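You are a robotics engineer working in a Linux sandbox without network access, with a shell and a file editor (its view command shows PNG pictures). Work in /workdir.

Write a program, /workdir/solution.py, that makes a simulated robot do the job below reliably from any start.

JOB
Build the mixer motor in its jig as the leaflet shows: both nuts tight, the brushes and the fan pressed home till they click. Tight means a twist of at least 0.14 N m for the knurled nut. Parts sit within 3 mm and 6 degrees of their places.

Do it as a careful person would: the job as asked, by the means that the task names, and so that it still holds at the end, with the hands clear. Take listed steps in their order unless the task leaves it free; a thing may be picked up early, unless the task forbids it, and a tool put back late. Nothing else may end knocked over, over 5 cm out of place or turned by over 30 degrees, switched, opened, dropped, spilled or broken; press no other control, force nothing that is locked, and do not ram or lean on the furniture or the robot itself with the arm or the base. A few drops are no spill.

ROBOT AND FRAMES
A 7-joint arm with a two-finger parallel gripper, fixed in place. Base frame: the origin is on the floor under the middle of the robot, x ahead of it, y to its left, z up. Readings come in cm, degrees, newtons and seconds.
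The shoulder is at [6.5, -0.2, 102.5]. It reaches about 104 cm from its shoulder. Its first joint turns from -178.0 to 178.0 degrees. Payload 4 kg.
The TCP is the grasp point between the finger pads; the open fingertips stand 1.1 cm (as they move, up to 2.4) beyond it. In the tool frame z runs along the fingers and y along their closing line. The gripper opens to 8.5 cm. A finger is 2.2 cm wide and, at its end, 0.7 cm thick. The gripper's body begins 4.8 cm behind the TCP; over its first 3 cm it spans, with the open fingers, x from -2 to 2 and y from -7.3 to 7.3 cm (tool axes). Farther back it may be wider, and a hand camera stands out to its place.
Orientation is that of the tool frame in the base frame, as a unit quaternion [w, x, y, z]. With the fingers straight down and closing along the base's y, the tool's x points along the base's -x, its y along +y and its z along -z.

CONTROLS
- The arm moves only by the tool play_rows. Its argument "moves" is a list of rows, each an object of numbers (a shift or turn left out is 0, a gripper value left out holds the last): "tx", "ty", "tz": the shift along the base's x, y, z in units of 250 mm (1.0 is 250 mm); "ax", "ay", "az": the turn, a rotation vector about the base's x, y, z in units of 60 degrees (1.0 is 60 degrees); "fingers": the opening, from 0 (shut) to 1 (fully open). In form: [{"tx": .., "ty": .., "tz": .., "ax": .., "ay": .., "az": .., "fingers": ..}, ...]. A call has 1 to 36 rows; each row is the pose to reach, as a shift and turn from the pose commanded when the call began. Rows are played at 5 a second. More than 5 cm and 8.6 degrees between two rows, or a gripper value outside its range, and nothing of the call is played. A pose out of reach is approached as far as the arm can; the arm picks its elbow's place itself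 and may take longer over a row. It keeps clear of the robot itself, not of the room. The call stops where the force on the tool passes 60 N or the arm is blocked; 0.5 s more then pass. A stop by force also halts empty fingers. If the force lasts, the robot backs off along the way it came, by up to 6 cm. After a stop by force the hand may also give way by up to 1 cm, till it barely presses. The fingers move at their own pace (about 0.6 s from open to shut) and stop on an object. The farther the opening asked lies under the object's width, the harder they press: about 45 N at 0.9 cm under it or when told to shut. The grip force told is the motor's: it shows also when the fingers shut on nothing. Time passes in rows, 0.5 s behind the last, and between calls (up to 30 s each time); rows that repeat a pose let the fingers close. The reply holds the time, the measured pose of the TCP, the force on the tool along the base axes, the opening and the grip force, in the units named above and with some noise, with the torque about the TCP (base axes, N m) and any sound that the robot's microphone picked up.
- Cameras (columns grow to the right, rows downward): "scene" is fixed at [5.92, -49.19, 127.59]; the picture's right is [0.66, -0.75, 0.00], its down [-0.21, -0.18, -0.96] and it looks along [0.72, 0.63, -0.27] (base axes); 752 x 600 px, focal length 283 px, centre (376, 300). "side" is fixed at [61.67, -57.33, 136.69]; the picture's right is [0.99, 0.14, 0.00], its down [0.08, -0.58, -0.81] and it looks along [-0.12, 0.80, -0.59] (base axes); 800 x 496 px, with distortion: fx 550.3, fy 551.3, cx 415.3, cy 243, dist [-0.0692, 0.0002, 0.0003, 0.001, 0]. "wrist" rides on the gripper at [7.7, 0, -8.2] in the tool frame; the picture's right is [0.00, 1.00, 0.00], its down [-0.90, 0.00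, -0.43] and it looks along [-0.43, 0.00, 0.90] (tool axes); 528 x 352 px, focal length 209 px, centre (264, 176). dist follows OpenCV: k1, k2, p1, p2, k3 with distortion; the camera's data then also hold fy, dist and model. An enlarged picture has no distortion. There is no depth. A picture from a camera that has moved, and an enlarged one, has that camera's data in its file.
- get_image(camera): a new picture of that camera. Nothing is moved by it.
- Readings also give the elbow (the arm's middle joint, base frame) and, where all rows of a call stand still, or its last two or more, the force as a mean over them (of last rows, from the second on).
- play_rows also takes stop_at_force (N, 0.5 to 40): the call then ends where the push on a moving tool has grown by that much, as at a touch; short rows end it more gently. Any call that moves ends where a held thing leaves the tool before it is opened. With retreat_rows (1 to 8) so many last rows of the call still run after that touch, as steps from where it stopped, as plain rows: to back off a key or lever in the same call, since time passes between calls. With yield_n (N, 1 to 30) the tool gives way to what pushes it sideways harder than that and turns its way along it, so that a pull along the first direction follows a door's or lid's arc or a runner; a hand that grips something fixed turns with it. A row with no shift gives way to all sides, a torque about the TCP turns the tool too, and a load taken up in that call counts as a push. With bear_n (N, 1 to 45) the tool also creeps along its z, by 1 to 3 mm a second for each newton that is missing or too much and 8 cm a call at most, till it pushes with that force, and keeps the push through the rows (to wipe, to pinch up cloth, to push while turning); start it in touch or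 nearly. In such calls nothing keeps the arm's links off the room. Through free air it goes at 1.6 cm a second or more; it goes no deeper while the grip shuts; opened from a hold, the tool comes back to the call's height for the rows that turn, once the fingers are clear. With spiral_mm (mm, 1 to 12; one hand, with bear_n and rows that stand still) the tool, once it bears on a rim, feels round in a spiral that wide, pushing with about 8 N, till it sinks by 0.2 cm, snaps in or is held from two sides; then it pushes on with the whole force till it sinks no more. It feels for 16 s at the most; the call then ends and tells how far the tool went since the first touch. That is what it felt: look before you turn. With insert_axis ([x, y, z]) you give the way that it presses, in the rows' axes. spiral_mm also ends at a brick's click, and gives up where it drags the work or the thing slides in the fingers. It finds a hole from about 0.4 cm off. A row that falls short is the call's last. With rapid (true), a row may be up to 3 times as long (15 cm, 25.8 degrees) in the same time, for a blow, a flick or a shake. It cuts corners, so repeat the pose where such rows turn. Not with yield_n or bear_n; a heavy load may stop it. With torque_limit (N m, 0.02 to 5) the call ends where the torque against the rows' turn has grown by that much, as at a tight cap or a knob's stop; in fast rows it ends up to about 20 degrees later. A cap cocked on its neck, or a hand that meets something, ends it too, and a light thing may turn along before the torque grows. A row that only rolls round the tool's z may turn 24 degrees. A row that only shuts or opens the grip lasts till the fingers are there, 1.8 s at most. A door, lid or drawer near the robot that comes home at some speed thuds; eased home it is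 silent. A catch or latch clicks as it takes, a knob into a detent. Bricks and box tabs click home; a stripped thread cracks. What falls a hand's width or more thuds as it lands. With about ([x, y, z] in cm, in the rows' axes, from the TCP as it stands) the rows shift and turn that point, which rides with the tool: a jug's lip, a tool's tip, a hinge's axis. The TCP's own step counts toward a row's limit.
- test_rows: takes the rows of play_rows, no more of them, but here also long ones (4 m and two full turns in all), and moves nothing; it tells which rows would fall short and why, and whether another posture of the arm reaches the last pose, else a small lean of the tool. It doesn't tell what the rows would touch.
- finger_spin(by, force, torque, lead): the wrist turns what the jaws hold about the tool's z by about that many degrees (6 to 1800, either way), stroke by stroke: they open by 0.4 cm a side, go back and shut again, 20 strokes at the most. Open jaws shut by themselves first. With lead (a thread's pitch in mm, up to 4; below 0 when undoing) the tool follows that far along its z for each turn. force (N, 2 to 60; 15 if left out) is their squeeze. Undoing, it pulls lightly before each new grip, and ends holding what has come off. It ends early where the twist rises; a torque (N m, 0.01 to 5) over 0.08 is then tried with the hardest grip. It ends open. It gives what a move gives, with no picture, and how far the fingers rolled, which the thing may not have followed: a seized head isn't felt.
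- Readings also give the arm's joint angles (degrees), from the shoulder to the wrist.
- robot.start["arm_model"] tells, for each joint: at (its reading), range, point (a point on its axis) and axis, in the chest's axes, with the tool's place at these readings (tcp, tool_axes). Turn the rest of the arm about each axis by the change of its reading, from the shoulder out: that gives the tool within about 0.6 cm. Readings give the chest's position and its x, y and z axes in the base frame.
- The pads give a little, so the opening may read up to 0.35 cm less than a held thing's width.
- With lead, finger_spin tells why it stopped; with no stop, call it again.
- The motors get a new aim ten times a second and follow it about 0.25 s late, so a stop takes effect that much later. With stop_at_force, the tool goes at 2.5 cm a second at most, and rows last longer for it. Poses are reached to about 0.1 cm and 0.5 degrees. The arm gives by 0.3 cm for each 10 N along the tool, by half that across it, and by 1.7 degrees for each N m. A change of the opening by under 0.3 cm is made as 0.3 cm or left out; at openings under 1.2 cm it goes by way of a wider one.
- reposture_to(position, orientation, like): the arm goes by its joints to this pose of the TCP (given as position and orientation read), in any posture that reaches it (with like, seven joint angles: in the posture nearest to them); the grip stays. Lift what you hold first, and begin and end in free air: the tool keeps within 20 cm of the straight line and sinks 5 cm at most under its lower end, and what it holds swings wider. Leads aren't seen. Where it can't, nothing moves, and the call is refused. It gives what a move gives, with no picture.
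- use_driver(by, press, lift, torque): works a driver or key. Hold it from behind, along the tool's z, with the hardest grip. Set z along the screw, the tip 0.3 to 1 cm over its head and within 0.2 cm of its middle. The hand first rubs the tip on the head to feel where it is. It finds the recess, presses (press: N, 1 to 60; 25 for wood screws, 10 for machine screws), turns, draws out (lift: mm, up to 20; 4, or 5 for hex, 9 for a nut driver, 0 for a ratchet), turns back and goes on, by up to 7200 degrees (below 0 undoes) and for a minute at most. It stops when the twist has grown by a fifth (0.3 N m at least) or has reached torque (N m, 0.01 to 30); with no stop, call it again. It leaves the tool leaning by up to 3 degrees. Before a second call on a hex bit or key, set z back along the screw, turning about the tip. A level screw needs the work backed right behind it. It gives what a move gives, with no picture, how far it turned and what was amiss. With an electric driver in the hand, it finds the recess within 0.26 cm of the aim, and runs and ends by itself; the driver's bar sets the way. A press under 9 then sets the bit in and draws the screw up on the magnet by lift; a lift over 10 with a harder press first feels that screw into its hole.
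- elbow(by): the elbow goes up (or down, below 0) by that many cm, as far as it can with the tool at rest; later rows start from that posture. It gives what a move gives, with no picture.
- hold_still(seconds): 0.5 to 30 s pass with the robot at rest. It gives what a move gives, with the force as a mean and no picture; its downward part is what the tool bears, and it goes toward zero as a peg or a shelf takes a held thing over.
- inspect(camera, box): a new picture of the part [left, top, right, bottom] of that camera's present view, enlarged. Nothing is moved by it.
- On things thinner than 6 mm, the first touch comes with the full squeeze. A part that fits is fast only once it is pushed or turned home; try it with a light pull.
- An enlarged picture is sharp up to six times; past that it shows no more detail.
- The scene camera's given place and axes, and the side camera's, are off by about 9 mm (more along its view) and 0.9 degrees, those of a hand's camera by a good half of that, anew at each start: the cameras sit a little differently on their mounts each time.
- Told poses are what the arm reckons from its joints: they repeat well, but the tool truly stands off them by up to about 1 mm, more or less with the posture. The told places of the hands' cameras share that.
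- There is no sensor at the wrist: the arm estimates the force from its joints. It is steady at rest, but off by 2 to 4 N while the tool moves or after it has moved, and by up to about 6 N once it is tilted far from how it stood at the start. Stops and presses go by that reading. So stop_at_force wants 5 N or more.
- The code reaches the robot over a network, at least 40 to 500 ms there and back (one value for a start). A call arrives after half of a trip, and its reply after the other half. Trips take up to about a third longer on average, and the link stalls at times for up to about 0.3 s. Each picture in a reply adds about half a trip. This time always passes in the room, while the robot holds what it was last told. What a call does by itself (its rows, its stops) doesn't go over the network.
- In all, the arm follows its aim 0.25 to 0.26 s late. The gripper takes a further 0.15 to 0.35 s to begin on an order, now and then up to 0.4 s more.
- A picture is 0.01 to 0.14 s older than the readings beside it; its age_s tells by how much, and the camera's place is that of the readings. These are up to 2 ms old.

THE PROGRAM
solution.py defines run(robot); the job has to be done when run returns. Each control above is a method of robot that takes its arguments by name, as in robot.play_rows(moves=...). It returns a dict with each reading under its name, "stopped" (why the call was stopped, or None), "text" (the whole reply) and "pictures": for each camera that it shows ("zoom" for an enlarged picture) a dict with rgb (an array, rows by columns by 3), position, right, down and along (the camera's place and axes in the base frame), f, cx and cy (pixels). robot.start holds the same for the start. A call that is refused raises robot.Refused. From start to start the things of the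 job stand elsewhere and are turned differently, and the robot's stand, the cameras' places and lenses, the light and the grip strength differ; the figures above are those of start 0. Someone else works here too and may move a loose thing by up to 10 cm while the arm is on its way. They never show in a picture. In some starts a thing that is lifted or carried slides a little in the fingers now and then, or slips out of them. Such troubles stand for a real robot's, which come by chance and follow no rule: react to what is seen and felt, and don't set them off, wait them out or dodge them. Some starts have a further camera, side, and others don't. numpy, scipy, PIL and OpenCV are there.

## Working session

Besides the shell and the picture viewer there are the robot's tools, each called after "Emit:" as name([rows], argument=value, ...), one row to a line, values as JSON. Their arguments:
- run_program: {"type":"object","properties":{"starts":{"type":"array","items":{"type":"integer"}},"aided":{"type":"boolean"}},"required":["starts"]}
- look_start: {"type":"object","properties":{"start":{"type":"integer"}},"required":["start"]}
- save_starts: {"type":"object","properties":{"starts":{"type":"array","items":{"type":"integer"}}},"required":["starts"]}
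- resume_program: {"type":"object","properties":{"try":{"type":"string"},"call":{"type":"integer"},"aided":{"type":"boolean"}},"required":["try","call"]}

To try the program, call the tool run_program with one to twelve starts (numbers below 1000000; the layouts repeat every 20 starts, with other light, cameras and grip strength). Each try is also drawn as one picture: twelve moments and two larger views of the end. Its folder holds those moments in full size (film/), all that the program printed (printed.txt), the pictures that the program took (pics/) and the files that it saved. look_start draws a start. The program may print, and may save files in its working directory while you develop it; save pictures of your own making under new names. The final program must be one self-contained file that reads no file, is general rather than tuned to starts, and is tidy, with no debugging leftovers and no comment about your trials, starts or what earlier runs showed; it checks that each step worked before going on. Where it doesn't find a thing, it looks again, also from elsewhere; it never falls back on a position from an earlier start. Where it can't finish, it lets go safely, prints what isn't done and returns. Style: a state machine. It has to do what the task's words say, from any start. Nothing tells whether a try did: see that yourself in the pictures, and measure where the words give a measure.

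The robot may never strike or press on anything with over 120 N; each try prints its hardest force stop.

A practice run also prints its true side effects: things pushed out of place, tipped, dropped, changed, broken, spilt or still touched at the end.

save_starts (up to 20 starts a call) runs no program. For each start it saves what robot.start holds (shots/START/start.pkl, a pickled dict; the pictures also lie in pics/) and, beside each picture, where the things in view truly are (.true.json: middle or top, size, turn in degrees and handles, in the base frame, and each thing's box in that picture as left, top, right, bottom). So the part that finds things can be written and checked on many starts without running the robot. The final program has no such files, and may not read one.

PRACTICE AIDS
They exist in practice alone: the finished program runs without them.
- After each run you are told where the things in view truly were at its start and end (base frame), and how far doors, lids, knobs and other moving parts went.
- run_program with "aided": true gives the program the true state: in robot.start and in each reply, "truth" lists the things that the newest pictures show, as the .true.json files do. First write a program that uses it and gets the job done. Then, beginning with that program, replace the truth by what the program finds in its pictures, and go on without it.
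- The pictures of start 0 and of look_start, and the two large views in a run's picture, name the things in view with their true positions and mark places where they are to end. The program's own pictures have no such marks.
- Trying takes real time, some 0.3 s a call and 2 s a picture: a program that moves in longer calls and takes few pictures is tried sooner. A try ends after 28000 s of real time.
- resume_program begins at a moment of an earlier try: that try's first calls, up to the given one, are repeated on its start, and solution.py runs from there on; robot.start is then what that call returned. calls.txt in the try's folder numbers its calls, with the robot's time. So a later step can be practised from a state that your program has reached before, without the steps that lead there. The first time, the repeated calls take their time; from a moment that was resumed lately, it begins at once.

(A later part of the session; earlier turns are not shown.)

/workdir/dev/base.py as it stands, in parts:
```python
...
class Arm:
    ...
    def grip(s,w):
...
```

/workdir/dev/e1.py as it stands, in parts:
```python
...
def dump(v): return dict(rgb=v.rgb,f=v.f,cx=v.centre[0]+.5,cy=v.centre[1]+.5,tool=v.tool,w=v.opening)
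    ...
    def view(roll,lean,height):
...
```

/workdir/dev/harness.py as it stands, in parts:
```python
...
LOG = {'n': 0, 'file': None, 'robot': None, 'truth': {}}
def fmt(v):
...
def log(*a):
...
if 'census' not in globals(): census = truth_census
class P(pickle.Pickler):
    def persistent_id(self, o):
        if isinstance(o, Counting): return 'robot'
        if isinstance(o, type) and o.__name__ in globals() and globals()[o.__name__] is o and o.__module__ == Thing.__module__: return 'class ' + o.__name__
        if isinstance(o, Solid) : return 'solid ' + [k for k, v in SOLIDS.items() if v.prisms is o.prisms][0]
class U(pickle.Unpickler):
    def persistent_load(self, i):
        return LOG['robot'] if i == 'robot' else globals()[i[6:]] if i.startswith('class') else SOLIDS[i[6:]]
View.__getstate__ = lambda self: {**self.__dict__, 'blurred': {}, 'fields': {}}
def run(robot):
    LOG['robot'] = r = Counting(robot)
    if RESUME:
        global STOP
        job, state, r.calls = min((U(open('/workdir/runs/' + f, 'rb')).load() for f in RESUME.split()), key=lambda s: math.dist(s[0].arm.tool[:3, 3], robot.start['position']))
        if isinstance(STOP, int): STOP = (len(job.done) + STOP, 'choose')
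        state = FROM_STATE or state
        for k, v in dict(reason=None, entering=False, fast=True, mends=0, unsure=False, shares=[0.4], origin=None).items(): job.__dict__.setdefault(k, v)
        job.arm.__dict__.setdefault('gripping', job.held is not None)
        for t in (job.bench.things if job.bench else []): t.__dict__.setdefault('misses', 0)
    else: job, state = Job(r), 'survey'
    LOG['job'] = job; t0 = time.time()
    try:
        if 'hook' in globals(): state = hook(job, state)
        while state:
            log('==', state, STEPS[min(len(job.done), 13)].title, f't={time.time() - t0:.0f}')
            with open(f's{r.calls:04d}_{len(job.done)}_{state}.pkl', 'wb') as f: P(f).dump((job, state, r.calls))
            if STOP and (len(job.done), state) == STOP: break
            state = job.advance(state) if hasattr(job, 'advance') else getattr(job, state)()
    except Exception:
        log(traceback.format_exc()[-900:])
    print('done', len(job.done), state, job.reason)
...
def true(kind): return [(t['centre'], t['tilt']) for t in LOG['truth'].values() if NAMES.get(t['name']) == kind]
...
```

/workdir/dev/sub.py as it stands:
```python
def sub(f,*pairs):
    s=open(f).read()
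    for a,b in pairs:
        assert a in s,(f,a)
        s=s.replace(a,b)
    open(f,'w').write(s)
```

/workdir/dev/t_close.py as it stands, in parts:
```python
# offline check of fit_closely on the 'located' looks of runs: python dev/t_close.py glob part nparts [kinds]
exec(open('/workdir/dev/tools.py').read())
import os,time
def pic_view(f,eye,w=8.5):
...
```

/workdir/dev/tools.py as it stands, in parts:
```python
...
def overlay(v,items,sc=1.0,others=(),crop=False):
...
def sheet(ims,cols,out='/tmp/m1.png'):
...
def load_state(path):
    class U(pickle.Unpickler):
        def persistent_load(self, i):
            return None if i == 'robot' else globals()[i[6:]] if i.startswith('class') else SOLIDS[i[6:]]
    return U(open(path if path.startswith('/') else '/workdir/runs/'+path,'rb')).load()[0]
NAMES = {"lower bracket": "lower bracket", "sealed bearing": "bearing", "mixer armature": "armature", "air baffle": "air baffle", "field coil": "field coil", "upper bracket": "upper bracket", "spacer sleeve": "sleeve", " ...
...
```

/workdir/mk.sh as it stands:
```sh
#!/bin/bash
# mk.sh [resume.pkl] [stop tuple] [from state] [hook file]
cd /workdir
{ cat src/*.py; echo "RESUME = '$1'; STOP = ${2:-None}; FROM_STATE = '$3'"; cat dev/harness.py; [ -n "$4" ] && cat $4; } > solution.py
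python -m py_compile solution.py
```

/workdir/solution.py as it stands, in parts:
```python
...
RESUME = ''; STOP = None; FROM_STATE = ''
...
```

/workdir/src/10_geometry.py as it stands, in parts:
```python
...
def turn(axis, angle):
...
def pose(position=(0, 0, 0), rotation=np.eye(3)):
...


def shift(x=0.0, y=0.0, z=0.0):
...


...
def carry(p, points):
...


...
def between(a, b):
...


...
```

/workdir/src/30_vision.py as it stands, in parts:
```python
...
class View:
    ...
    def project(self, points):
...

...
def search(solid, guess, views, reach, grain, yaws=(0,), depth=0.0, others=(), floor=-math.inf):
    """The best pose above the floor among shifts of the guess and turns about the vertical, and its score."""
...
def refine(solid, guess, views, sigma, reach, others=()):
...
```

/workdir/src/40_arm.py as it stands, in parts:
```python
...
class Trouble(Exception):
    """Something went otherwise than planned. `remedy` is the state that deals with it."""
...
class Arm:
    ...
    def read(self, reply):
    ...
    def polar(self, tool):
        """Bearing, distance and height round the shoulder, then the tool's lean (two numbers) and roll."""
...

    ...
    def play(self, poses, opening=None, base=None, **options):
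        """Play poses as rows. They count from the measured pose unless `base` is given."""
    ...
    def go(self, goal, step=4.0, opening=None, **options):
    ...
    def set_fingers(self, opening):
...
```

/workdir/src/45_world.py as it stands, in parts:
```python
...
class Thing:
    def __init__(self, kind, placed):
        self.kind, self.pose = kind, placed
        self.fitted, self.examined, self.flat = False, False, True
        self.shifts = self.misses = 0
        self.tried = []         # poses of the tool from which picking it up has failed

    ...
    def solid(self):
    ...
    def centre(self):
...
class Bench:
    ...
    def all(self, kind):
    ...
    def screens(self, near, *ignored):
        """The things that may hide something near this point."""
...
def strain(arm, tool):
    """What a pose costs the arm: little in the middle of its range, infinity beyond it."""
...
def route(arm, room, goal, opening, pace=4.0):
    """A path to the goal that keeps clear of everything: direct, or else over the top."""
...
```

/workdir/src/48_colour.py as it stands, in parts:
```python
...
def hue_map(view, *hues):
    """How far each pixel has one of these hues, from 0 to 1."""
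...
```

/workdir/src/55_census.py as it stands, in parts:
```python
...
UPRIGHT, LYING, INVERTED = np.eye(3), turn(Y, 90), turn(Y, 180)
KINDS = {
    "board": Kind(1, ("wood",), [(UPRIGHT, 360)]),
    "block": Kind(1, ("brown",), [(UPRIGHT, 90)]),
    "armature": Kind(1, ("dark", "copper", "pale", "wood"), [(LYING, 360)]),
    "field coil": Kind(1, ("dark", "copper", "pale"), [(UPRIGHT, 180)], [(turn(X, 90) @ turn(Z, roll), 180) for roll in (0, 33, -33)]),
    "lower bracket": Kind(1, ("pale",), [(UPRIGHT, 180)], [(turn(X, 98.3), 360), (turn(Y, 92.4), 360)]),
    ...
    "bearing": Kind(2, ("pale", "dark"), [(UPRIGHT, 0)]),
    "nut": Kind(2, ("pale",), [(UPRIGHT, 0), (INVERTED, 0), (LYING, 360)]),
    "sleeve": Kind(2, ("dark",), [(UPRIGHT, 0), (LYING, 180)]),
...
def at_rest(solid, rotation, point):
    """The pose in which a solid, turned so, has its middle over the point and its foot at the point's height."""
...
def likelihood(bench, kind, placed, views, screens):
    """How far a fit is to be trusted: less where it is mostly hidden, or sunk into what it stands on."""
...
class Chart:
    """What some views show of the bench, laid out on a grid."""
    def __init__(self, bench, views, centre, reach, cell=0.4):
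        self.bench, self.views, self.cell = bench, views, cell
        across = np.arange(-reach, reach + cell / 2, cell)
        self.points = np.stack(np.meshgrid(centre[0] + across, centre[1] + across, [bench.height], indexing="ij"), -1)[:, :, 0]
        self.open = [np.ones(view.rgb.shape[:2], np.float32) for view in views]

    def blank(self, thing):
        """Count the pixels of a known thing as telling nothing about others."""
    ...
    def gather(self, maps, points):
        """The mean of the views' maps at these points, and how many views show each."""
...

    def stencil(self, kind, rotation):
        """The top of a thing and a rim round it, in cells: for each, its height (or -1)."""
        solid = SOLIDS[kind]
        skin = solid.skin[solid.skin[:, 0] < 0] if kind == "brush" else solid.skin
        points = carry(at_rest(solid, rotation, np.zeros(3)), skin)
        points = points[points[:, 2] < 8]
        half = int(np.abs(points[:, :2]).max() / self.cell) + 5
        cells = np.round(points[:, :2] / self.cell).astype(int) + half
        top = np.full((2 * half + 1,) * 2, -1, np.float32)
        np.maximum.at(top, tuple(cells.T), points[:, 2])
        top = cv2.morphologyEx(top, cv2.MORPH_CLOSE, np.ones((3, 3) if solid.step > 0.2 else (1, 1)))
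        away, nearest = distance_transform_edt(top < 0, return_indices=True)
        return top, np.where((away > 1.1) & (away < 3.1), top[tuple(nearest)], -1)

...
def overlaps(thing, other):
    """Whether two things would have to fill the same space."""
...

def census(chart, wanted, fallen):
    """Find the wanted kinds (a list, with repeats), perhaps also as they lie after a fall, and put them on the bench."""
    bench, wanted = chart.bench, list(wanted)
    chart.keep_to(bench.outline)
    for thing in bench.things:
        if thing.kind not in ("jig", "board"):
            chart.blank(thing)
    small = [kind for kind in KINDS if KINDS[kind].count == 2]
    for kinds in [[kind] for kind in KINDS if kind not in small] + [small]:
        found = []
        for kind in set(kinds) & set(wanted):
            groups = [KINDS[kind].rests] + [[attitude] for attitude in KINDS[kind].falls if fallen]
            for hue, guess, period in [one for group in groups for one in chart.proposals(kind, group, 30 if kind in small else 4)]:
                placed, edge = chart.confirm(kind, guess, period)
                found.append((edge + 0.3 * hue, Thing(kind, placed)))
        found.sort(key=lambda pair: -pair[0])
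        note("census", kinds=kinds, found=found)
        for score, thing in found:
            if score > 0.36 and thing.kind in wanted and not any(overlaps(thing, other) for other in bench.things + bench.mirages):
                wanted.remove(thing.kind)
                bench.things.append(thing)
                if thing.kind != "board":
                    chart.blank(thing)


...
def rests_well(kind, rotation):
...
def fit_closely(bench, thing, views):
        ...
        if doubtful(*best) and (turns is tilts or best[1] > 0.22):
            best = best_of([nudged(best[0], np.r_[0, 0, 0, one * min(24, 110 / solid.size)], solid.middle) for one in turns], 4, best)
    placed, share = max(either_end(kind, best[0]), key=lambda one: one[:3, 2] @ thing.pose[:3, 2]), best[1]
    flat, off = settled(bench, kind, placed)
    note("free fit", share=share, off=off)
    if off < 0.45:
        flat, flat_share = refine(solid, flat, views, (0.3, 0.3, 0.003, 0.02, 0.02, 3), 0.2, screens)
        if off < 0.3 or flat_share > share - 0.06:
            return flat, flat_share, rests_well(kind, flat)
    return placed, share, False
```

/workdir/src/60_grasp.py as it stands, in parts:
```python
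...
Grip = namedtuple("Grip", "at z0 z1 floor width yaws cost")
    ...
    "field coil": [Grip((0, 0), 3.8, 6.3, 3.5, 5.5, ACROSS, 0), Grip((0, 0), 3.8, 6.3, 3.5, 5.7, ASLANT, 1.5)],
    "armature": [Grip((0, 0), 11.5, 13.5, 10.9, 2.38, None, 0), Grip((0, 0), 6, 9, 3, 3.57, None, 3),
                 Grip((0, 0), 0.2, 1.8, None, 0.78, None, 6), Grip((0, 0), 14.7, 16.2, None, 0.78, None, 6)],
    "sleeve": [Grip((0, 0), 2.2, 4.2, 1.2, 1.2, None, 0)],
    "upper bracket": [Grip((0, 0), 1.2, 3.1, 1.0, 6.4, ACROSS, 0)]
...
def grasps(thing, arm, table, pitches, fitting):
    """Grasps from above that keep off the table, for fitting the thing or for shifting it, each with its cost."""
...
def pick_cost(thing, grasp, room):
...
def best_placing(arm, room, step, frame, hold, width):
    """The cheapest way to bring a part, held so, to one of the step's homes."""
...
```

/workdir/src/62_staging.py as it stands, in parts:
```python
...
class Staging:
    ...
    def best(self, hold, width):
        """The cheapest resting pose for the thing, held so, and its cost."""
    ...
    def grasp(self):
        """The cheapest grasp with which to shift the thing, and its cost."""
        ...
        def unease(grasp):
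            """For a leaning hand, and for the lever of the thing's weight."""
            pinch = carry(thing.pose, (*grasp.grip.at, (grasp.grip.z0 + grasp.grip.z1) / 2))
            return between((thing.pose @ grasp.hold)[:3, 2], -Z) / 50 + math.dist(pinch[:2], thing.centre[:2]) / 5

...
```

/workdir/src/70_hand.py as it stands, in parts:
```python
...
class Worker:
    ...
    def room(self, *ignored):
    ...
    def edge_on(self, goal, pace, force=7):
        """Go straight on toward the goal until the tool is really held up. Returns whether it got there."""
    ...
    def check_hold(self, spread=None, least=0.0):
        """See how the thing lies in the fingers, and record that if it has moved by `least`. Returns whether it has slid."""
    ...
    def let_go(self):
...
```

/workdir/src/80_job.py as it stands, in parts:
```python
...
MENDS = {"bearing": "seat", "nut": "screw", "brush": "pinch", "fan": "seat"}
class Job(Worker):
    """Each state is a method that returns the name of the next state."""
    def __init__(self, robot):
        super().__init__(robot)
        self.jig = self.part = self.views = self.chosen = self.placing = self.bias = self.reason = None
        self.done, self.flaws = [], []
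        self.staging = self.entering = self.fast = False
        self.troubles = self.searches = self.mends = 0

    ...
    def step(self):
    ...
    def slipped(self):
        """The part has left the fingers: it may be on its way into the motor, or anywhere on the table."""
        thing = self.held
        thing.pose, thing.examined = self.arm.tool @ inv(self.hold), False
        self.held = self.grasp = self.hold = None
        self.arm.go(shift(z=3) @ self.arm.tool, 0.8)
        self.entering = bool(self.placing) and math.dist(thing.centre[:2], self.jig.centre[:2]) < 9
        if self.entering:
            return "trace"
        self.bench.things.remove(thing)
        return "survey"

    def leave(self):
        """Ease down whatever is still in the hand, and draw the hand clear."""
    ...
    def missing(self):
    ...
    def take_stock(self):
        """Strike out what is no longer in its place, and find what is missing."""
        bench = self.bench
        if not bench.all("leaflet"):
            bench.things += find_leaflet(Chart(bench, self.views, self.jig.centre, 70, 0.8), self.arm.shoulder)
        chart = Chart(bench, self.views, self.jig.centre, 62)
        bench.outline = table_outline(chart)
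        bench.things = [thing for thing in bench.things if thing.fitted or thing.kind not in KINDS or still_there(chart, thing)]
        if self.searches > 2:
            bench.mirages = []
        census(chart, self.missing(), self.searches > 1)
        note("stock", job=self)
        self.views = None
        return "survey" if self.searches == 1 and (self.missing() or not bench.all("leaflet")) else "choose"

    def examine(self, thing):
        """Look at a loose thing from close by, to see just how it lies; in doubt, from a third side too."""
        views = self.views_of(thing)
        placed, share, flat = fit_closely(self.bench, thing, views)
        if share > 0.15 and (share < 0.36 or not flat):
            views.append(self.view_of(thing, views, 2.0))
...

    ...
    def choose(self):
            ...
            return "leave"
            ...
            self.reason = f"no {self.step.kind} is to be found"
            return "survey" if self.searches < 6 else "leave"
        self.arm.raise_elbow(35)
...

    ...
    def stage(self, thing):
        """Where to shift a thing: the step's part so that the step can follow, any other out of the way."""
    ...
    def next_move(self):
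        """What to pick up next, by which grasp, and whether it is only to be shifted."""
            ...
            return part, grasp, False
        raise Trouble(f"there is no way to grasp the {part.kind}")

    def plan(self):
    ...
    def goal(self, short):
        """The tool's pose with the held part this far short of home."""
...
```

View /tmp/m1.png

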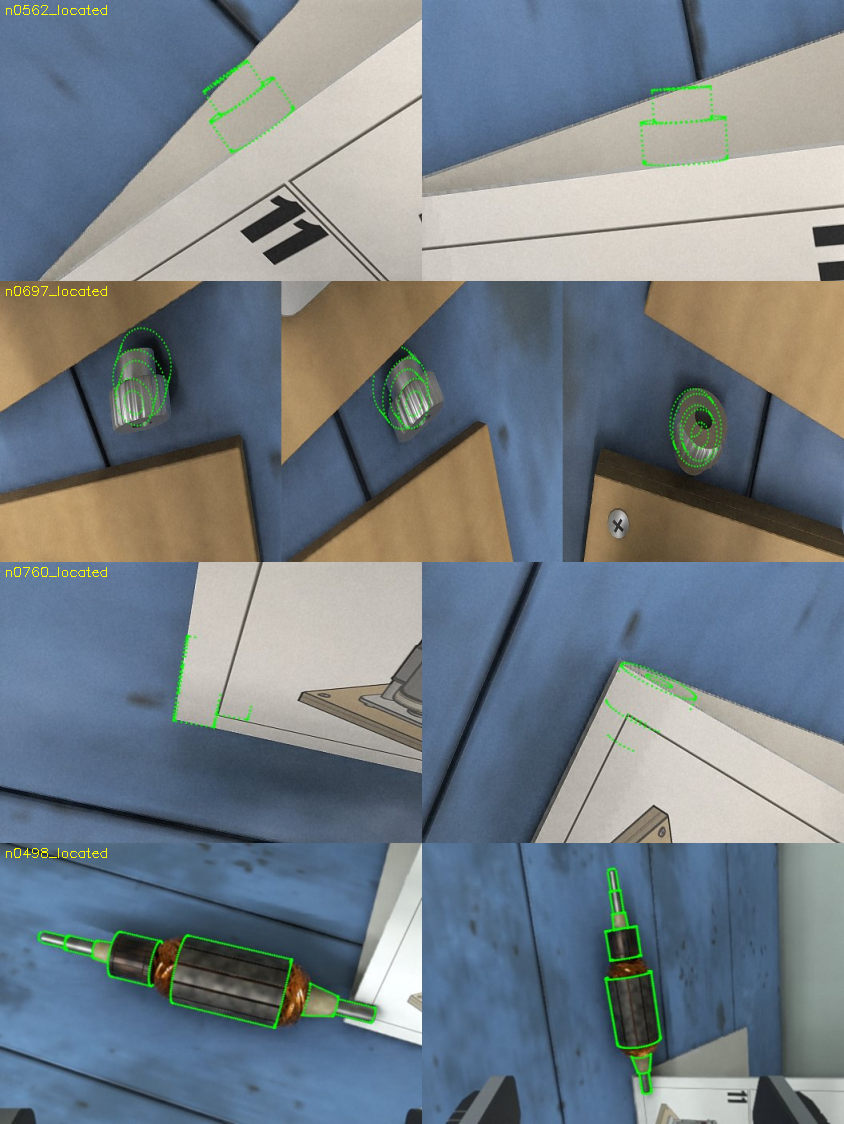

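```bash
cd /workdir && for d in runs/045_start30 runs/05[024]_start*; do awk -v d=${d#runs/} '/== choose armature/{on=1} /== choose sleeve/{on=0} on&&/grasp kind=armature/{g=$0; sub(/.*staging=/,"",g)} on&&/closed/{c=$3; if ($4=="want=2.38"||$4=="want=3.57") printf "\n%s %s %s", d,g,c} on&&/SLID kind=arm/{printf " %s",$4} on&&/LOST/{printf " LOST"}' $d/log.txt; done | sed 's/  */ /g; s/\[ /[/g; s/ \]/]/g' | cut -c1-190; ./lg 054 205 240 256 "push\|anchor\|== rec" 190
```

```text
045_start30 True pitch=-90 hold=[-1.05 0.13 12.5] polar=[64.27 58.05 74.81 -0. 0. 50.01] width=2.37 LOST
045_start30 True pitch=-90 hold=[-1.05 0.07 12.5] polar=[64.94 58.96 74.8 0. -0. 27.37] width=2.37
045_start30 False pitch=50 hold=[-0.97 0.11 13.32] polar=[66.55 62.55 74.73 -25.94 -30.45 139.57] width=2.37
050_start36 False pitch=50 hold=[-0.97 0.09 13.32] polar=[77.43 61.8 74.72 29.61 -26.89 -132.24] width=2.37
050_start37 True pitch=-90 hold=[-1.63 -1.08 12.5] polar=[69.98 84.44 75.42 -1.67 -29.95 86.81] width=2.36
050_start37 False pitch=50 hold=[-0.79 -0.57 13.32] polar=[71.54 64.04 74.72 -37.19 -14.72 111.59] width=2.36 by=2.14 by=0.03 by=0.07 by=0.21 by=2.10
050_start37 False pitch=50 hold=[-0.83 -0.52 13.32] polar=[71.62 64.04 74.72 -37.18 -14.75 111.63] width=2.36
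050_start38 True pitch=90 hold=[-1.65 1.07 12.5] polar=[58.75 44.43 75.45 -20.09 -22.28 47.96] width=2.36
050_start38 False pitch=60 hold=[-0.9 0.52 13.1] polar=[62.03 59.68 74.82 27.09 12.88 -64.57] width=2.36
050_start39 False pitch=55 hold=[-1.54 -0.33 13.6] polar=[42.06 68.45 75.25 36.65 -8.82 -78.49] width=2.36
050_start40 True pitch=90 hold=[-1.34 -0.24 12.5] polar=[56.46 76.38 75.13 1.14 -14.96 -85.66] width=2.35
050_start40 False pitch=50 hold=[-0.97 -0.13 13.32] polar=[46.15 62.38 74.81 -39.83 3.72 84.66] width=2.35
050_start54 True pitch=100 hold=[-1.04 0.04 12.32] polar=[70.27 73.68 74.85 5.32 -8.47 32.12] width=2.31
050_start54 False pitch=50 hold=[-0.99 -0.01 13.33] polar=[81.94 65.33 74.8 -39.75 -4.49 96.45] width=2.37
050_start55 True pitch=90 hold=[-0.91 0.53 12.5] polar=[41.46 63.57 74.83 -0. -0. -8.45] width=2.31
050_start55 False pitch=60 hold=[-0.96 0.4 13.1] polar=[38.19 61.53 74.82 27.83 11.19 -68.1] width=2.35
050_start62 False pitch=60 hold=[-1.51 0.55 13.43] polar=[72.42 67.76 75.26 -32.84 -5.09 70.62] width=2.36
050_start63 False pitch=60 hold=[-1.58 -0.22 13.42] polar=[58.46 68.43 75.28 32.94 -4.33 -69.3] width=2.37
050_start64 False pitch=50 hold=[-0.98 -0.05 13.32] polar=[90.44 70.15 74.75 -24.02 -31.98 143.09] width=2.37
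050_start68 False pitch=60 hold=[-1.05 0.13 13.11] polar=[57.78 53.08 74.82 6.19 29.36 -11.92] width=2.36
050_start69 True pitch=-100 hold=[-1.94 0.79 12.13] polar=[67.28 87.07 75.54 -2.32 -31.39 -110.98] width=2.36
050_start69 False pitch=50 hold=[-0.89 0.41 13.32] polar=[67.9 65.97 74.71 -40. 0.31 89.56] width=2.36
052_start101 False pitch=60 hold=[-1.07 -0.03 13.58] polar=[87.86 69.42 74.82 22.61 -19.72 -131.09] width=2.35
052_start102 False pitch=60 hold=[-1.56 0.42 13.43] polar=[72.44 67.68 75.36 -32.83 -5.16 70.76] width=2.38
052_start104 False pitch=50 hold=[-0.98 0.08 13.32] polar=[90.37 69.97 74.79 -23.98 -32.02 143.17] width=2.36
052_start105 True pitch=90 hold=[-1.04 -0.16 12.5] polar=[75.73 69.94 74.83 -0. 0. 45.62] width=2.32
052_start105 False pitch=55 hold=[-0.99 -0.19 13.69] polar=[61.72 64.44 74.78 34.74 4.28 -82.97] width=2.35
052_start106 True pitch=100 hold=[-1.5 1.06 12.18] polar=[61.13 51.85 75.64 -30.02 11.3 -40.4] width=2.35
052_start106 False pitch=55 hold=[-0.8 0.62 13.21] polar=[62.02 59.42 74.83 32.32 13.43 -67.44] width=2.35
052_start110 True pitch=-90 hold=[-1.05 -0.11 12.5] polar=[64.21 58.02 74.79 0. -0. 49.82] width=2.37
052_start110 False pitch=50 hold=[-0.98 -0.05 13.32] polar=[67.52 61.75 74.71 -34.99 -19.39 119.] width=2.37
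052_start111 True pitch=90 hold=[-1.05 0.09 12.5] polar=[52.01 69.64 74.85 -0. 0. 11.3] width=2.35
052_start111 False pitch=55 hold=[-1.04 0.03 13.23] polar=[75.94 59.42 74.83 -32.86 12.06 69.84] width=2.35
052_start112 True pitch=110 hold=[-1.04 -0.13 12.12] polar=[69.04 74.72 74.89 10.99 -16.7 33.35] width=2.32
052_start112 False pitch=50 hold=[-1.3 -0.73 13.75] polar=[57.7 66.19 75.29 41.87 -5.82 -75.28] width=2.36
052_start113 False pitch=50 hold=[-0.97 0.11 13.32] polar=[69.84 75.91 74.7 -27.66 -28.9 136.26] width=2.36
052_start114 True pitch=100 hold=[-1.04 0. 12.32] polar=[70.22 73.84 74.8 5.37 -8.44 32.46] width=2.35 LOST
052_start114 False pitch=60 hold=[-1.57 0.29 13.42] polar=[78.42 68.34 75.32 -32.81 -5.26 70.93] width=2.35
052_start118 True pitch=90 hold=[-1.71 0.99 12.5] polar=[58.68 44.48 75.49 -20.34 -22.05 47.31] width=2.36
052_start118 False pitch=60 hold=[-0.93 0.46 13.1] polar=[62.16 59.74 74.86 26.51 14.04 -62.1] width=2.36
054_start200 True pitch=-90 hold=[-1.21 -0.41 12.5] polar=[56.44 76.42 75.03 1.28 -14.95 94.89] width=2.37
054_start200 False pitch=50 hold=[-0.94 -0.27 13.32] polar=[46.08 61.65 74.79 -39.95 -1.98 92.84] width=2.37 by=8.22 by=0.01 by=0.01 by=2.80 by=5.64
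054_start200 False pitch=50 hold=[-0.92 -0.33 13.32] polar=[46.07 61.69 74.79 -39.94 -2.25 93.23] width=2.37
054_start201 False pitch=60 hold=[-0.99 0.04 13.53] polar=[87.71 69.35 74.83 22.83 -19.46 -130.44] width=2.36
054_start202 False pitch=60 hold=[-1.45 0.46 13.38] polar=[72.44 67.7 75.2 -32.83 -5.15 70.73] width=2.36
054_start203 False pitch=60 hold=[-1.41 -0.52 13.37] polar=[58.4 68.49 75.27 32.98 -4.03 -68.78] width=2.36
054_start204 False pitch=50 hold=[-0.98 -0.05 13.32] polar=[90.41 70.15 74.77 -24.09 -31.93 142.96] width=2.35
054_start205 True pitch=90 hold=[-1.05 0.12 12.5] polar=[75.64 69.98 74.79 -0.01 0.01 45.14] width=2.32 LOST
054_start205 False pitch=60 hold=[-1.43 -0.48 13.37] polar=[60.38 65.36 75.19 33.16 2.09 -58.2] width=2.36
054_start206 True pitch=100 hold=[-1.52 0.71 12.2] polar=[61.11 51.87 75.56 -30.26 10.98 -40.25] width=2.37
054_start206 False pitch=50 hold=[-0.92 0.34 13.32] polar=[70.32 58.47 74.78 -39.84 3.58 84.87] width=2.37 by=0.56
054_start207 True pitch=-90 hold=[-1.01 0.3 12.5] polar=[67.72 47.9 75.16 -1.99 -0.8 111.86] width=2.30 by=2.55 by=0.06 by=0.00
054_start207 True pitch=-90 hold=[-1.05 -0.07 12.5] polar=[10.85 69.61 74.85 0. 0. -2.66] width=2.38 by=0.36
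054_start207 False pitch=50 hold=[-0.96 -0.16 13.32] polar=[35.79 61.82 74.79 39.99 -1.11 -91.59] width=2.38
054_start208 False pitch=60 hold=[-1. 0.11 13.08] polar=[57.78 53.03 74.8 5.95 29.4 -11.44] width=2.35
054_start209 True pitch=-100 hold=[-1.32 1.49 12.15] polar=[67.23 87.25 75.5 -2.7 -31.36 -111.66] width=2.36 LOST by=0.00 by=0.00 by=7.74 by=0.00 LOST
054_start215 True pitch=90 hold=[-1.05 0. 12.5] polar=[44.66 63.57 74.91 -0. 0. 9.03] width=2.38
054_start215 False pitch=60 hold=[-0.96 -0.11 13.52] polar=[39.75 61.29 74.85 28.25 10.12 -70.3] width=2.38
054_start216 False pitch=50 hold=[-0.97 0.1 13.32] polar=[77.47 61.83 74.73 29.55 -26.96 -132.38] width=2.34
[240] verified field coil share 0.61 at [38.78 38.8 80.7] moved [0.01 0.02 -0.13] rot [-1.07 0.15 0.37] local=[-0.03 0.04 4.15] tilt=1.06
[240] == choose armature t=476
[244] located armature share 0.47 at [25.22 64.65 73.73] moved [0.03 -0.1 0.22] rot [-3.37 5.47 -1.47] flat=True
[244] grasp kind=armature staging=True pitch=90 hold=[-1.05 0.12 12.5] polar=[75.64 69.98 74.79 -0.01 0.01 45.14]
[246] pre-grasp armature share 0.56 at [25.26 64.66 73.72] moved [0.04 0. -0.01] rot [-0.01 -0. 0.29] 
[251] closed width=2.32 want=2.38 force=[1.1 0.7 -0.5] err=[-0.01 -0.03 -0.08]
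[252] in hand armature share 0.44 at [25.29 64.72 73.76] moved [0.03 0.06 0.04] rot [-0.17 -0.2 -0.01] by=0.07 slid=[0.03 0.06 -0.] turn=[0. -0.13 0.]
[253] == set_down armature t=610
[254] in hand armature share 0.51 at [25.26 64.72 77.81] moved [-0.01 0.02 4.08] rot [-0.21 -0.23 -0.02] by=0.11 slid=[0. -0.01 -0.02] turn=[0. -0.42 0.]
[254] set down back=False at=[37.62 57.15 74.68] polar=[61.03 65.32 74.68 -0.36 -0.15 -67.72]
[255] STOP play_rows stopped in row 20: the held thing left the tool; the commanded pose is now the measured one
[255] LOST width=1.37 asked=1.38 at=[37.56 57.09 77.68] text=stopped in row 20: the held thing left the tool; the commanded pose is now the measured one heard=[]
[255] TROUBLE in set_down: the part slipped out of the fingers 
[255] == slipped armature t=670
[256] == survey armature t=671
```

```bash
cd /workdir && cat >> dev/t_close.py <<'EOF'
def views_at(d,lo,hi,eye):
    d='/workdir/runs/'+d
    ins=dict(zip([int(l.split()[0]) for l in open(d+'/calls.txt') if 'inspect' in l],sorted(glob.glob(d+'/pics/*_zoom.json'),key=lambda f:int(os.path.basename(f).split('_')[0]))))
    return [pic_view(f,eye) for i,f in ins.items() if lo<=i<=hi]
EOF
cat > /tmp/t3.py <<'EOF'
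import sys; sys.argv=sys.argv[:1]
exec(open('/workdir/dev/t_close.py').read())
job=load_state('054_start205/s0690_9_choose.pkl'); views=views_at('054_start205',691,697,job.arm.eye)
print([t.centre for t in job.bench.all('nut')])
th=min(job.bench.all('nut'),key=lambda t:abs(t.centre[1]-33)); sc=job.bench.screens(th.centre,th); solid=th.solid
res=[]
for tilt in (60,70,80,90):
    tried=[search(solid,at_rest(solid,turn(Z,yaw)@turn(Y,tilt),np.array([46.2,33.4,72])),views,0.6,0.1,(0,),0.3,sc) for yaw in range(0,360,10)]
    p,s=max(tried,key=lambda p:p[1]); q,sh=refine(solid,p,views,(0.4,0.4,0.4,6,6,5),0.3,sc); print(tilt,s,sh,carry(q,solid.middle),between(q[:3,2],Z)); res.append((sh,q))
q=max(res,key=lambda r:r[0])[1]
def crop(v):
    u,w=(v.project(carry(q,solid.middle))*2).astype(int); im=overlay(v,[(solid,q)],2); return im[max(w-170,0):w+170,max(u-170,0):u+170]
sheet([crop(v) for v in views],3)
EOF
python /tmp/t3.py
```

```text
[array([46.543, 32.969, 72.946]), array([48.343, 66.169, 73.146])]
60 0.43242917433929234 0.508948235965482 [46.168 33.414 72.922] 60.504766331147046
70 0.373724556506443 0.4691636129334739 [46.151 33.407 72.91 ] 60.92381539622878
80 0.3021196255582585 0.327995653804244 [46.159 33.482 72.637] 70.4833140047272
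90 0.2172337292456407 0.20874023504718395 [46.501 33.076 73.267] 84.93317381577329
```

View /tmp/m1.png

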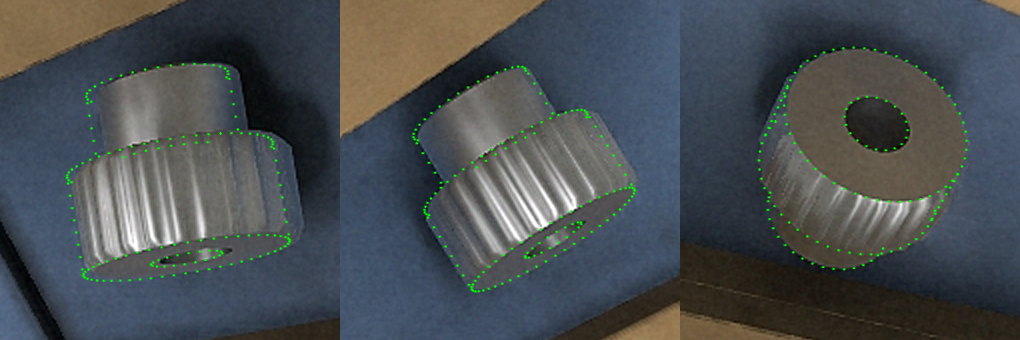

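```bash
cd /workdir && cat > /tmp/e.py <<'EOF'
exec(open('/workdir/dev/sub.py').read())
sub('src/55_census.py',("[(UPRIGHT, 0), (INVERTED, 0), (LYING, 360)]),","[(UPRIGHT, 0)], [(INVERTED, 0), (LYING, 360), (turn(Y, 64), 360)]),"))
sub('src/60_grasp.py',("""Grip((0, 0), 6, 9, 3, 3.57, None, 3),
""","""Grip((0, 0), 6, 9, 3, 3.57, None, 3),
                 Grip((0, 0), 6.5, 9, None, 3.57, None, 0),
"""))
sub('src/62_staging.py',("thing.centre[:2]) / 5","thing.centre[:2]) / 2.5"))
EOF
python /tmp/e.py; cat > /tmp/t3.py <<'EOF'
import sys; sys.argv=sys.argv[:1]
exec(open('/workdir/dev/t_close.py').read())
def note(what,*a,**k):
    if what=='census' and k['found']: print([(round(float(s),2),t.centre.round(1).tolist(),round(between(t.pose[:3,2],Z))) for s,t in k['found'][:7]], [(i,round(float(s),2)) for i,(s,t) in enumerate(k['found']) if math.dist(t.centre[:2],(65.1,45.1))<1.5])
for s in ('0558','0617','0690','0756'):
    job=load_state(f'054_start205/s{s}_9_take_stock.pkl'); views=job.views; job.take_stock()
ims=[]
for v in views:
    u,w=v.project(np.array([65.1,45.1,73])).astype(int)
    if 30<u<498 and 30<w<322: ims.append(cv2.resize(v.rgb[w-30:w+30,u-30:u+30],None,fx=3,fy=3))
sheet(ims,6)
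def show(j,th):
    t=time.time()
    try: a,g,s=j.next_move()
    except Trouble as e: print(e); return
    if s: c,p=j.stage(a).best(g.hold,g.grip.width)
    print(a.kind,g.pitch,g.hold[:3,3],g.hold[:3,1],j.arm.polar(a.pose@g.hold),s and (c,p[:3,2]),round(time.time()-t))
for f in ['054_start209/s0320_4_plan.pkl','054_start205/s0244_4_plan.pkl']:
    j=load_state(f); show(j,j.part)
EOF
python /tmp/t3.py
```

```text
[(0.57, [68.5, 30.2, 72.5], 0), (0.49, [68.6, 30.1, 73.1], 64), (0.39, [52.5, 70.4, 72.3], 0), (0.36, [51.9, 70.0, 72.9], 90), (0.35, [55.3, 73.4, 73.3], 90), (0.34, [65.1, 45.4, 72.9], 0), (0.34, [68.7, 30.4, 72.5], 90)] [(5, 0.34), (7, 0.34), (13, 0.31), (17, 0.3)]
[(0.47, [48.3, 66.2, 73.1], 180), (0.42, [86.3, 46.8, 72.7], 0), (0.41, [86.3, 46.7, 72.5], 90), (0.41, [86.2, 46.6, 73.3], 64), (0.4, [73.2, 40.1, 72.5], 64), (0.38, [65.1, 45.4, 72.7], 0), (0.37, [57.3, 75.0, 72.9], 0)] [(5, 0.38), (7, 0.37), (16, 0.32), (18, 0.32)]
[(0.57, [68.5, 30.2, 72.5], 0), (0.52, [68.7, 30.4, 72.5], 180), (0.5, [46.5, 33.0, 72.9], 0), (0.49, [48.3, 66.2, 73.1], 180), (0.45, [46.3, 33.2, 73.1], 180), (0.45, [50.0, 67.7, 72.5], 90), (0.38, [46.5, 33.4, 73.3], 64)] [(8, 0.35), (11, 0.33), (13, 0.33), (16, 0.31)]
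[(0.47, [68.6, 30.1, 73.1], 64), (0.45, [46.5, 33.0, 72.7], 0), (0.44, [51.8, 70.1, 73.1], 90), (0.44, [46.3, 33.2, 72.7], 180), (0.41, [60.1, 78.0, 72.7], 0), (0.4, [59.9, 78.0, 73.3], 90), (0.39, [52.1, 70.4, 73.1], 0)] [(8, 0.38), (10, 0.35), (14, 0.34), (17, 0.33)]
armature -100 [-1.444  1.626  7.773] [0.748 0.664 0.   ] [  64.581   85.456   75.652   -1.244  -31.451 -109.007] (np.float64(4.205697137935284), array([-0.949,  0.316,  0.   ])) 27
armature 90 [-1.047  0.118 12.5  ] [-0.112 -0.994  0.   ] [75.636 69.976 74.785 -0.008  0.008 45.144] (np.float64(3.7567534546031904), array([ 0.994, -0.112, -0.   ])) 61
```

View /tmp/m1.png

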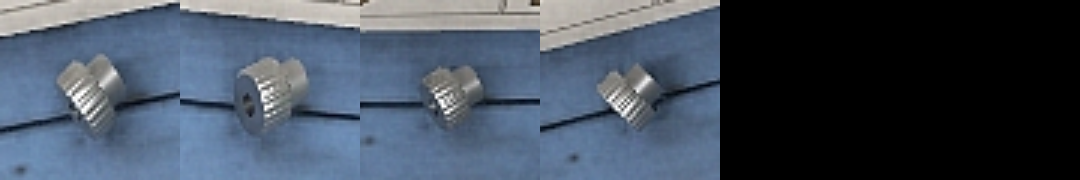

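```bash
cd /workdir && cat > /tmp/e.py <<'EOF'
exec(open('/workdir/dev/sub.py').read())
sub('src/55_census.py',
("""        self.open = [np.ones(view.rgb.shape[:2], np.float32) for view in views]
""","""        self.open = [np.ones(view.rgb.shape[:2], np.float32) for view in views]
        self.ground = [hue_map(view, "table", "wood") for view in views]
"""),
("""    def stencil(self""","""    def bareness(self, thing):
        \"\"\"How much of bare table or wood the views show where this thing would be; where they show nothing, some.\"\"\"
        value, count = self.gather(self.ground, (thing.skin + thing.centre)[None] / 2)
        return float(np.where(count > 0.5, value, 0.6).mean())

    def stencil(self"""),
('''def census(chart, wanted, fallen):
    """Find the wanted kinds (a list, with repeats), perhaps also as they lie after a fall, and put them on the bench."""
''','''def census(chart, wanted, earlier):
    """Find the wanted kinds (a list, with repeats) and put them on the bench.

    With an `earlier` chart they are also sought as they lie after a fall, and most of all where it was bare then.
    """
'''),
("falls if fallen]","falls if earlier]"),
("""                found.append((edge + 0.3 * hue, Thing(kind, placed)))
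""","""                thing = Thing(kind, placed)
                change = max(0.0, earlier.bareness(thing) - chart.bareness(thing)) if earlier else 0.0
                refuted = sum(other.kind == kind and overlaps(thing, other) for other in bench.mirages)
                found.append((edge + 0.3 * hue + 0.4 * change - 0.2 * refuted, thing))
"""),
("for other in bench.things + bench.mirages):\n                wanted","for other in bench.things):\n                wanted"),
("return flat, flat_share, rests_well(kind, flat)","return flat, flat_share * likelihood(bench, kind, flat, views, screens), rests_well(kind, flat)"))
sub('src/80_job.py',
("""        if self.searches > 2:
            bench.mirages = []
        census(chart, self.missing(), self.searches > 1)
""","""        census(chart, self.missing(), self.first_chart)
"""),
("        self.views = None\n        return \"survey\" if self.searches == 1","        self.views, self.first_chart = None, self.first_chart or chart\n        return \"survey\" if self.searches == 1"),
("self.jig = self.part = self.views = self.chosen","self.jig = self.part = self.views = self.first_chart = self.chosen"),
("""            self.bench.things.remove(thing)
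            self.bench.mirages.append(thing)
            raise Trouble(f"the {thing.kind} is not where it was seen", "survey")
""","""            self.refute(thing, f"the {thing.kind} is not where it was seen")
"""),
("""    def examine(self, thing):""","""    def refute(self, thing, why):
        \"\"\"Strike out a thing that was likely never there, and look for it anew.\"\"\"
        self.bench.things.remove(thing)
        self.bench.mirages.append(thing)
        raise Trouble(why, "survey")

    def examine(self, thing):"""),
("""        raise Trouble(f"there is no way to grasp the {part.kind}")
""","""        if part.doubted:
            self.refute(part, f"there is no way to grasp the {part.kind}")
        part.doubted = True
        raise Trouble(f"there is no way to grasp the {part.kind}")
"""),("self.searches < 6","self.searches < 9"))
sub('src/45_world.py',("self.fitted, self.examined, self.flat = False, False, True","self.fitted, self.examined, self.doubted, self.flat = False, False, False, True"))
sub('dev/harness.py',("origin=None).items()","origin=None, first_chart=None).items()"),("t.__dict__.setdefault('misses', 0)","t.__dict__.setdefault('misses', 0); t.__dict__.setdefault('doubted', False)"),
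("        if isinstance(o, Counting): return 'robot'\n","""        if isinstance(o, Counting): return 'robot'
        if isinstance(o, Chart):
            if not os.path.exists('chart.pkl'):
                with open('chart.pkl', 'wb') as f: P(f).dump((o.views, [p.astype(np.float16) for p in o.open]))
            return 'chart'
"""),
("        return LOG['robot'] if i == 'robot'","        if i == 'chart': return load_chart(U, '/workdir/runs/' + os.path.dirname(RESUME.split()[0]))\n        return LOG['robot'] if i == 'robot'"),
("class P(pickle","""def load_chart(U, d):
    c = Chart.__new__(Chart); c.views, o = U(open(d + '/chart.pkl', 'rb')).load(); c.open = [p.astype(np.float32) for p in o]; c.ground = [hue_map(v, 'table', 'wood') for v in c.views]
    return c
class P(pickle"""))
sub('dev/tools.py',("            return None if i == 'robot'","            if i == 'chart': return load_chart(U, os.path.dirname(path))\n            return None if i == 'robot'"),
("    return U(open(path if path.startswith('/') else '/workdir/runs/'+path,'rb')).load()[0]","""    path=path if path.startswith('/') else '/workdir/runs/'+path
    job=U(open(path,'rb')).load()[0]; job.__dict__.setdefault('first_chart',None)
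    for t in job.bench.things if job.bench else (): t.__dict__.setdefault('doubted',False)
    return job
import os
def load_chart(U, d):
    c = Chart.__new__(Chart); c.views, o = U(open(d + '/chart.pkl', 'rb')).load(); c.open = [p.astype(np.float32) for p in o]; c.ground = [hue_map(v, 'table', 'wood') for v in c.views]
    return c"""))
EOF
python /tmp/e.py; cat > /tmp/t3.py <<'EOF'
import sys; sys.argv=sys.argv[:1]
exec(open('/workdir/dev/t_close.py').read())
j0=load_state(sorted(glob.glob('/workdir/runs/054_start205/s*_0_take_stock.pkl'))[0]); j0.take_stock()
def note(what,*a,**k):
    if what=='census' and k['found']: print([(round(float(s),2),t.centre.round(1).tolist(),round(between(t.pose[:3,2],Z))) for s,t in k['found'][:12]])
for s in ('0558','0690'):
    job=load_state(f'054_start205/s{s}_9_take_stock.pkl'); job.first_chart=j0.first_chart; job.take_stock()
j=load_state('054_start205/s0244_4_plan.pkl'); th=j.part; st=j.stage(th)
for c,g in grasps(th,j.arm,72,[90,-90],False):
    if g.grip.cost==0 and between((th.pose@g.hold)[:3,2],-Z)<5: print(c,g.pitch,g.hold[:3,3],strain(j.arm,th.pose@g.hold),pick_cost(th,g,st.room),st.best(g.hold,g.grip.width)[0])
EOF
python /tmp/t3.py
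```

```text
[(0.73, [65.1, 45.4, 72.9], 0), (0.72, [64.9, 45.4, 73.3], 90), (0.69, [64.9, 45.2, 73.1], 180), (0.57, [68.5, 30.2, 72.5], 0), (0.54, [65.5, 44.6, 72.5], 64), (0.49, [68.6, 30.1, 73.1], 64), (0.45, [52.5, 70.4, 72.3], 0), (0.41, [51.9, 70.0, 72.9], 90), (0.4, [53.3, 70.8, 72.7], 64), (0.37, [53.7, 71.0, 72.3], 180), (0.35, [50.9, 68.8, 72.3], 0), (0.35, [40.3, 31.2, 74.1], 180)]
[(0.88, [46.5, 33.0, 72.9], 0), (0.85, [46.3, 33.2, 73.1], 180), (0.78, [46.5, 33.4, 73.3], 64), (0.74, [46.5, 33.2, 72.7], 90), (0.73, [65.1, 45.4, 72.7], 0), (0.72, [65.1, 45.4, 73.1], 90), (0.64, [65.5, 45.0, 72.3], 180), (0.58, [65.5, 44.6, 72.5], 64), (0.57, [68.5, 30.2, 72.5], 0), (0.56, [60.3, 78.4, 72.9], 180), (0.52, [68.7, 30.4, 72.5], 180), (0.51, [50.0, 67.7, 72.5], 90)]
1.6212200067363564e-16 -90 [-1.047  0.118 12.5  ] 0.700478114219887 0.0 3.681729341813001
0.4004545454545457 -90 [-1.047  0.118 12.1  ] 0.6487984651461808 0.05171888386946599 3.6785355037175944
0.4004545454545457 -90 [-1.047  0.118 12.9  ] 0.7991082084985386 0.0 3.684970022112644
0.5672727272727273 -90 [-1.047  0.118 11.8  ] 0.6454109456964391 0.13528480964244333 3.6761706707857478
0.5672727272727273 -90 [-1.047  0.118 13.2  ] 0.8733209083472531 0.0 3.6874314620898563
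0.710090909090909 -90 [-1.047  0.118 11.62 ] 0.643375000575338 0.24533871958053755 3.674764272875453
0.7100909090909093 -90 [-1.047  0.118 13.38 ] 0.9179463855818515 0.0 3.6889211123046324
5.011090662100173e-16 90 [-1.047  0.118 12.5  ] 0.05537843575112027 0.0 3.756753454603181
0.400454545454546 90 [-1.047  0.118 12.9  ] 0.14934932611647378 0.0 3.7552002878998985
0.400454545454546 90 [-1.047  0.118 12.1  ] 0.008374996472336785 0.05171888386946405 3.7583366092953843
0.5672727272727277 90 [-1.047  0.118 13.2  ] 0.22007883637641593 0.0 3.754054799707551
0.5672727272727277 90 [-1.047  0.118 11.8  ] 0.00850573899410664 0.13528480964244333 3.759543949589168
0.7100909090909098 90 [-1.047  0.118 13.38 ] 0.2626190302013795 0.0 3.7533753873075204
0.7100909090909094 90 [-1.047  0.118 11.62 ] 0.008585300870568831 0.24533871958053755 3.760276669279368
0.5000000000000001 -90 [-0.949  0.107  7.75 ] 0.5990183780537479 inf 3.6467314877784056
0.386818181818182 -90 [-0.949  0.107  7.35 ] 0.5943749683277787 inf 3.644066825580434
0.38681818181818206 -90 [-0.949  0.107  8.15 ] 0.6036515330314702 inf 3.6494386252976105
0.6513636363636365 -90 [-0.949  0.107  7.05 ] 0.5908858524112025 inf 3.6420959564386615
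0.6513636363636364 -90 [-0.949  0.107  8.45 ] 0.6071195028383903 inf 3.6514970969214744
0.6873636363636364 -90 [-0.949  0.107  6.87 ] 0.5887897420673941 inf 3.6409247196055112
0.6873636363636366 -90 [-0.949  0.107  8.63 ] 0.6091973937360957 inf 3.6527438280671087
0.5000000000000006 90 [-0.949  0.107  7.75 ] 0.010518363836311424 inf 3.7776276261995783
0.3868181818181824 90 [-0.949  0.107  8.15 ] 0.010297283494667535 inf 3.775686083645354
0.38681818181818234 90 [-0.949  0.107  7.35 ] 0.010744807929435907 inf 3.779605151403538
0.6513636363636368 90 [-0.949  0.107  8.45 ] 0.010134911978461484 inf 3.7742532301424627
0.6513636363636369 90 [-0.949  0.107  7.05 ] 0.010918243996069485 inf 3.7811122195970315
0.6873636363636371 90 [-0.949  0.107  8.63 ] 0.010038877667159867 inf 3.773403003807659
0.6873636363636368 90 [-0.949  0.107  6.87 ] 0.011023815897333797 inf 3.7820264060145665
```

```bash
cd /workdir && cat > dev/h_drop.py <<'EOF'
# drop every part once, recover it, and put it back without assembling
import random
WHICH = globals().get('WHICH', range(14)); ASSEMBLE = globals().get('ASSEMBLE', False); CHANCE = globals().get('CHANCE', 1)
_bring, _leave, _choose = Job.bring, Job.leave, Job.choose
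def skip(self, how):
    log('RESULT', self.step.title, how, 'troubles', self.troubles, 'searches', self.searches, self.reason if how != 'ok' else '')
    if how == 'ok': self.part.fitted = True
    else:
        log('TRUTH', true(self.step.kind))
        t = Thing(self.step.kind, pose((-50, -50 - 20 * len(self.done), 0))); t.fitted = True
        if len(self.bench.all(t.kind)) < KINDS[t.kind].count: self.bench.things.append(t)
        elif self.part.kind == t.kind: self.part.fitted = True
    self.done.append(self.part); self.troubles, self.searches = 0, 1
    return 'choose'
def bring(self):
    arm = self.arm; dropped = self.__dict__.setdefault('dropped', set()); rnd = random.Random(LOG['robot'].calls + int(1000 * arm.eye.mount[0, 3]))
    if len(self.done) not in dropped and len(self.done) in WHICH:
        dropped.add(len(self.done))
        placing = best_placing(arm, self.room(), self.step, self.frame, self.hold, self.grasp.grip.width)
        if placing.home is not None and rnd.random() < CHANCE:
            self.bias, self.placing = np.eye(4), placing
            self.arm.heard, self.fast, self.mends = [], self.step.kind not in MENDS, 0
            path = route(arm, self.room(), self.goal(self.step.lead + self.step.hover), arm.opening, 2.5)
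            arm.play(path[:rnd.randint(2, len(path))]); arm.gripping = False
            arm.set_fingers(self.grasp.grip.width + 0.3); log('DROP', self.held.kind, fmt(arm.tool[:3, 3]))
            arm.robot.hold_still(seconds=2); log('LIES', true(self.held.kind))
            raise Trouble('dropped', 'slipped')
    if ASSEMBLE: return _bring(self)
    self.check_hold(); self.edge_on(self.origin, 0.3); self.let_go(); arm.go(arm.tool @ shift(z=-4.5), 0.8)
    return skip(self, 'ok')
def leave(self):
    _leave(self)
    return None if len(self.done) == 14 or ASSEMBLE or not self.bench else skip(self, 'FAIL')
def choose(self):
    while not ASSEMBLE and len(self.done) < 14 and len(self.done) not in WHICH: self.done.append(None)
    return _choose(self)
Job.bring, Job.leave, Job.choose = bring, leave, choose
if not ASSEMBLE:
    Job.frame = property(lambda self: self.jig.pose @ shift(z=1.0))
    def trace(self):
        self.bench.things.remove(self.part); return 'survey'
    Job.trace = trace
EOF
./mk.sh "" None "" dev/h_drop.py
```

```text
(no output)
```

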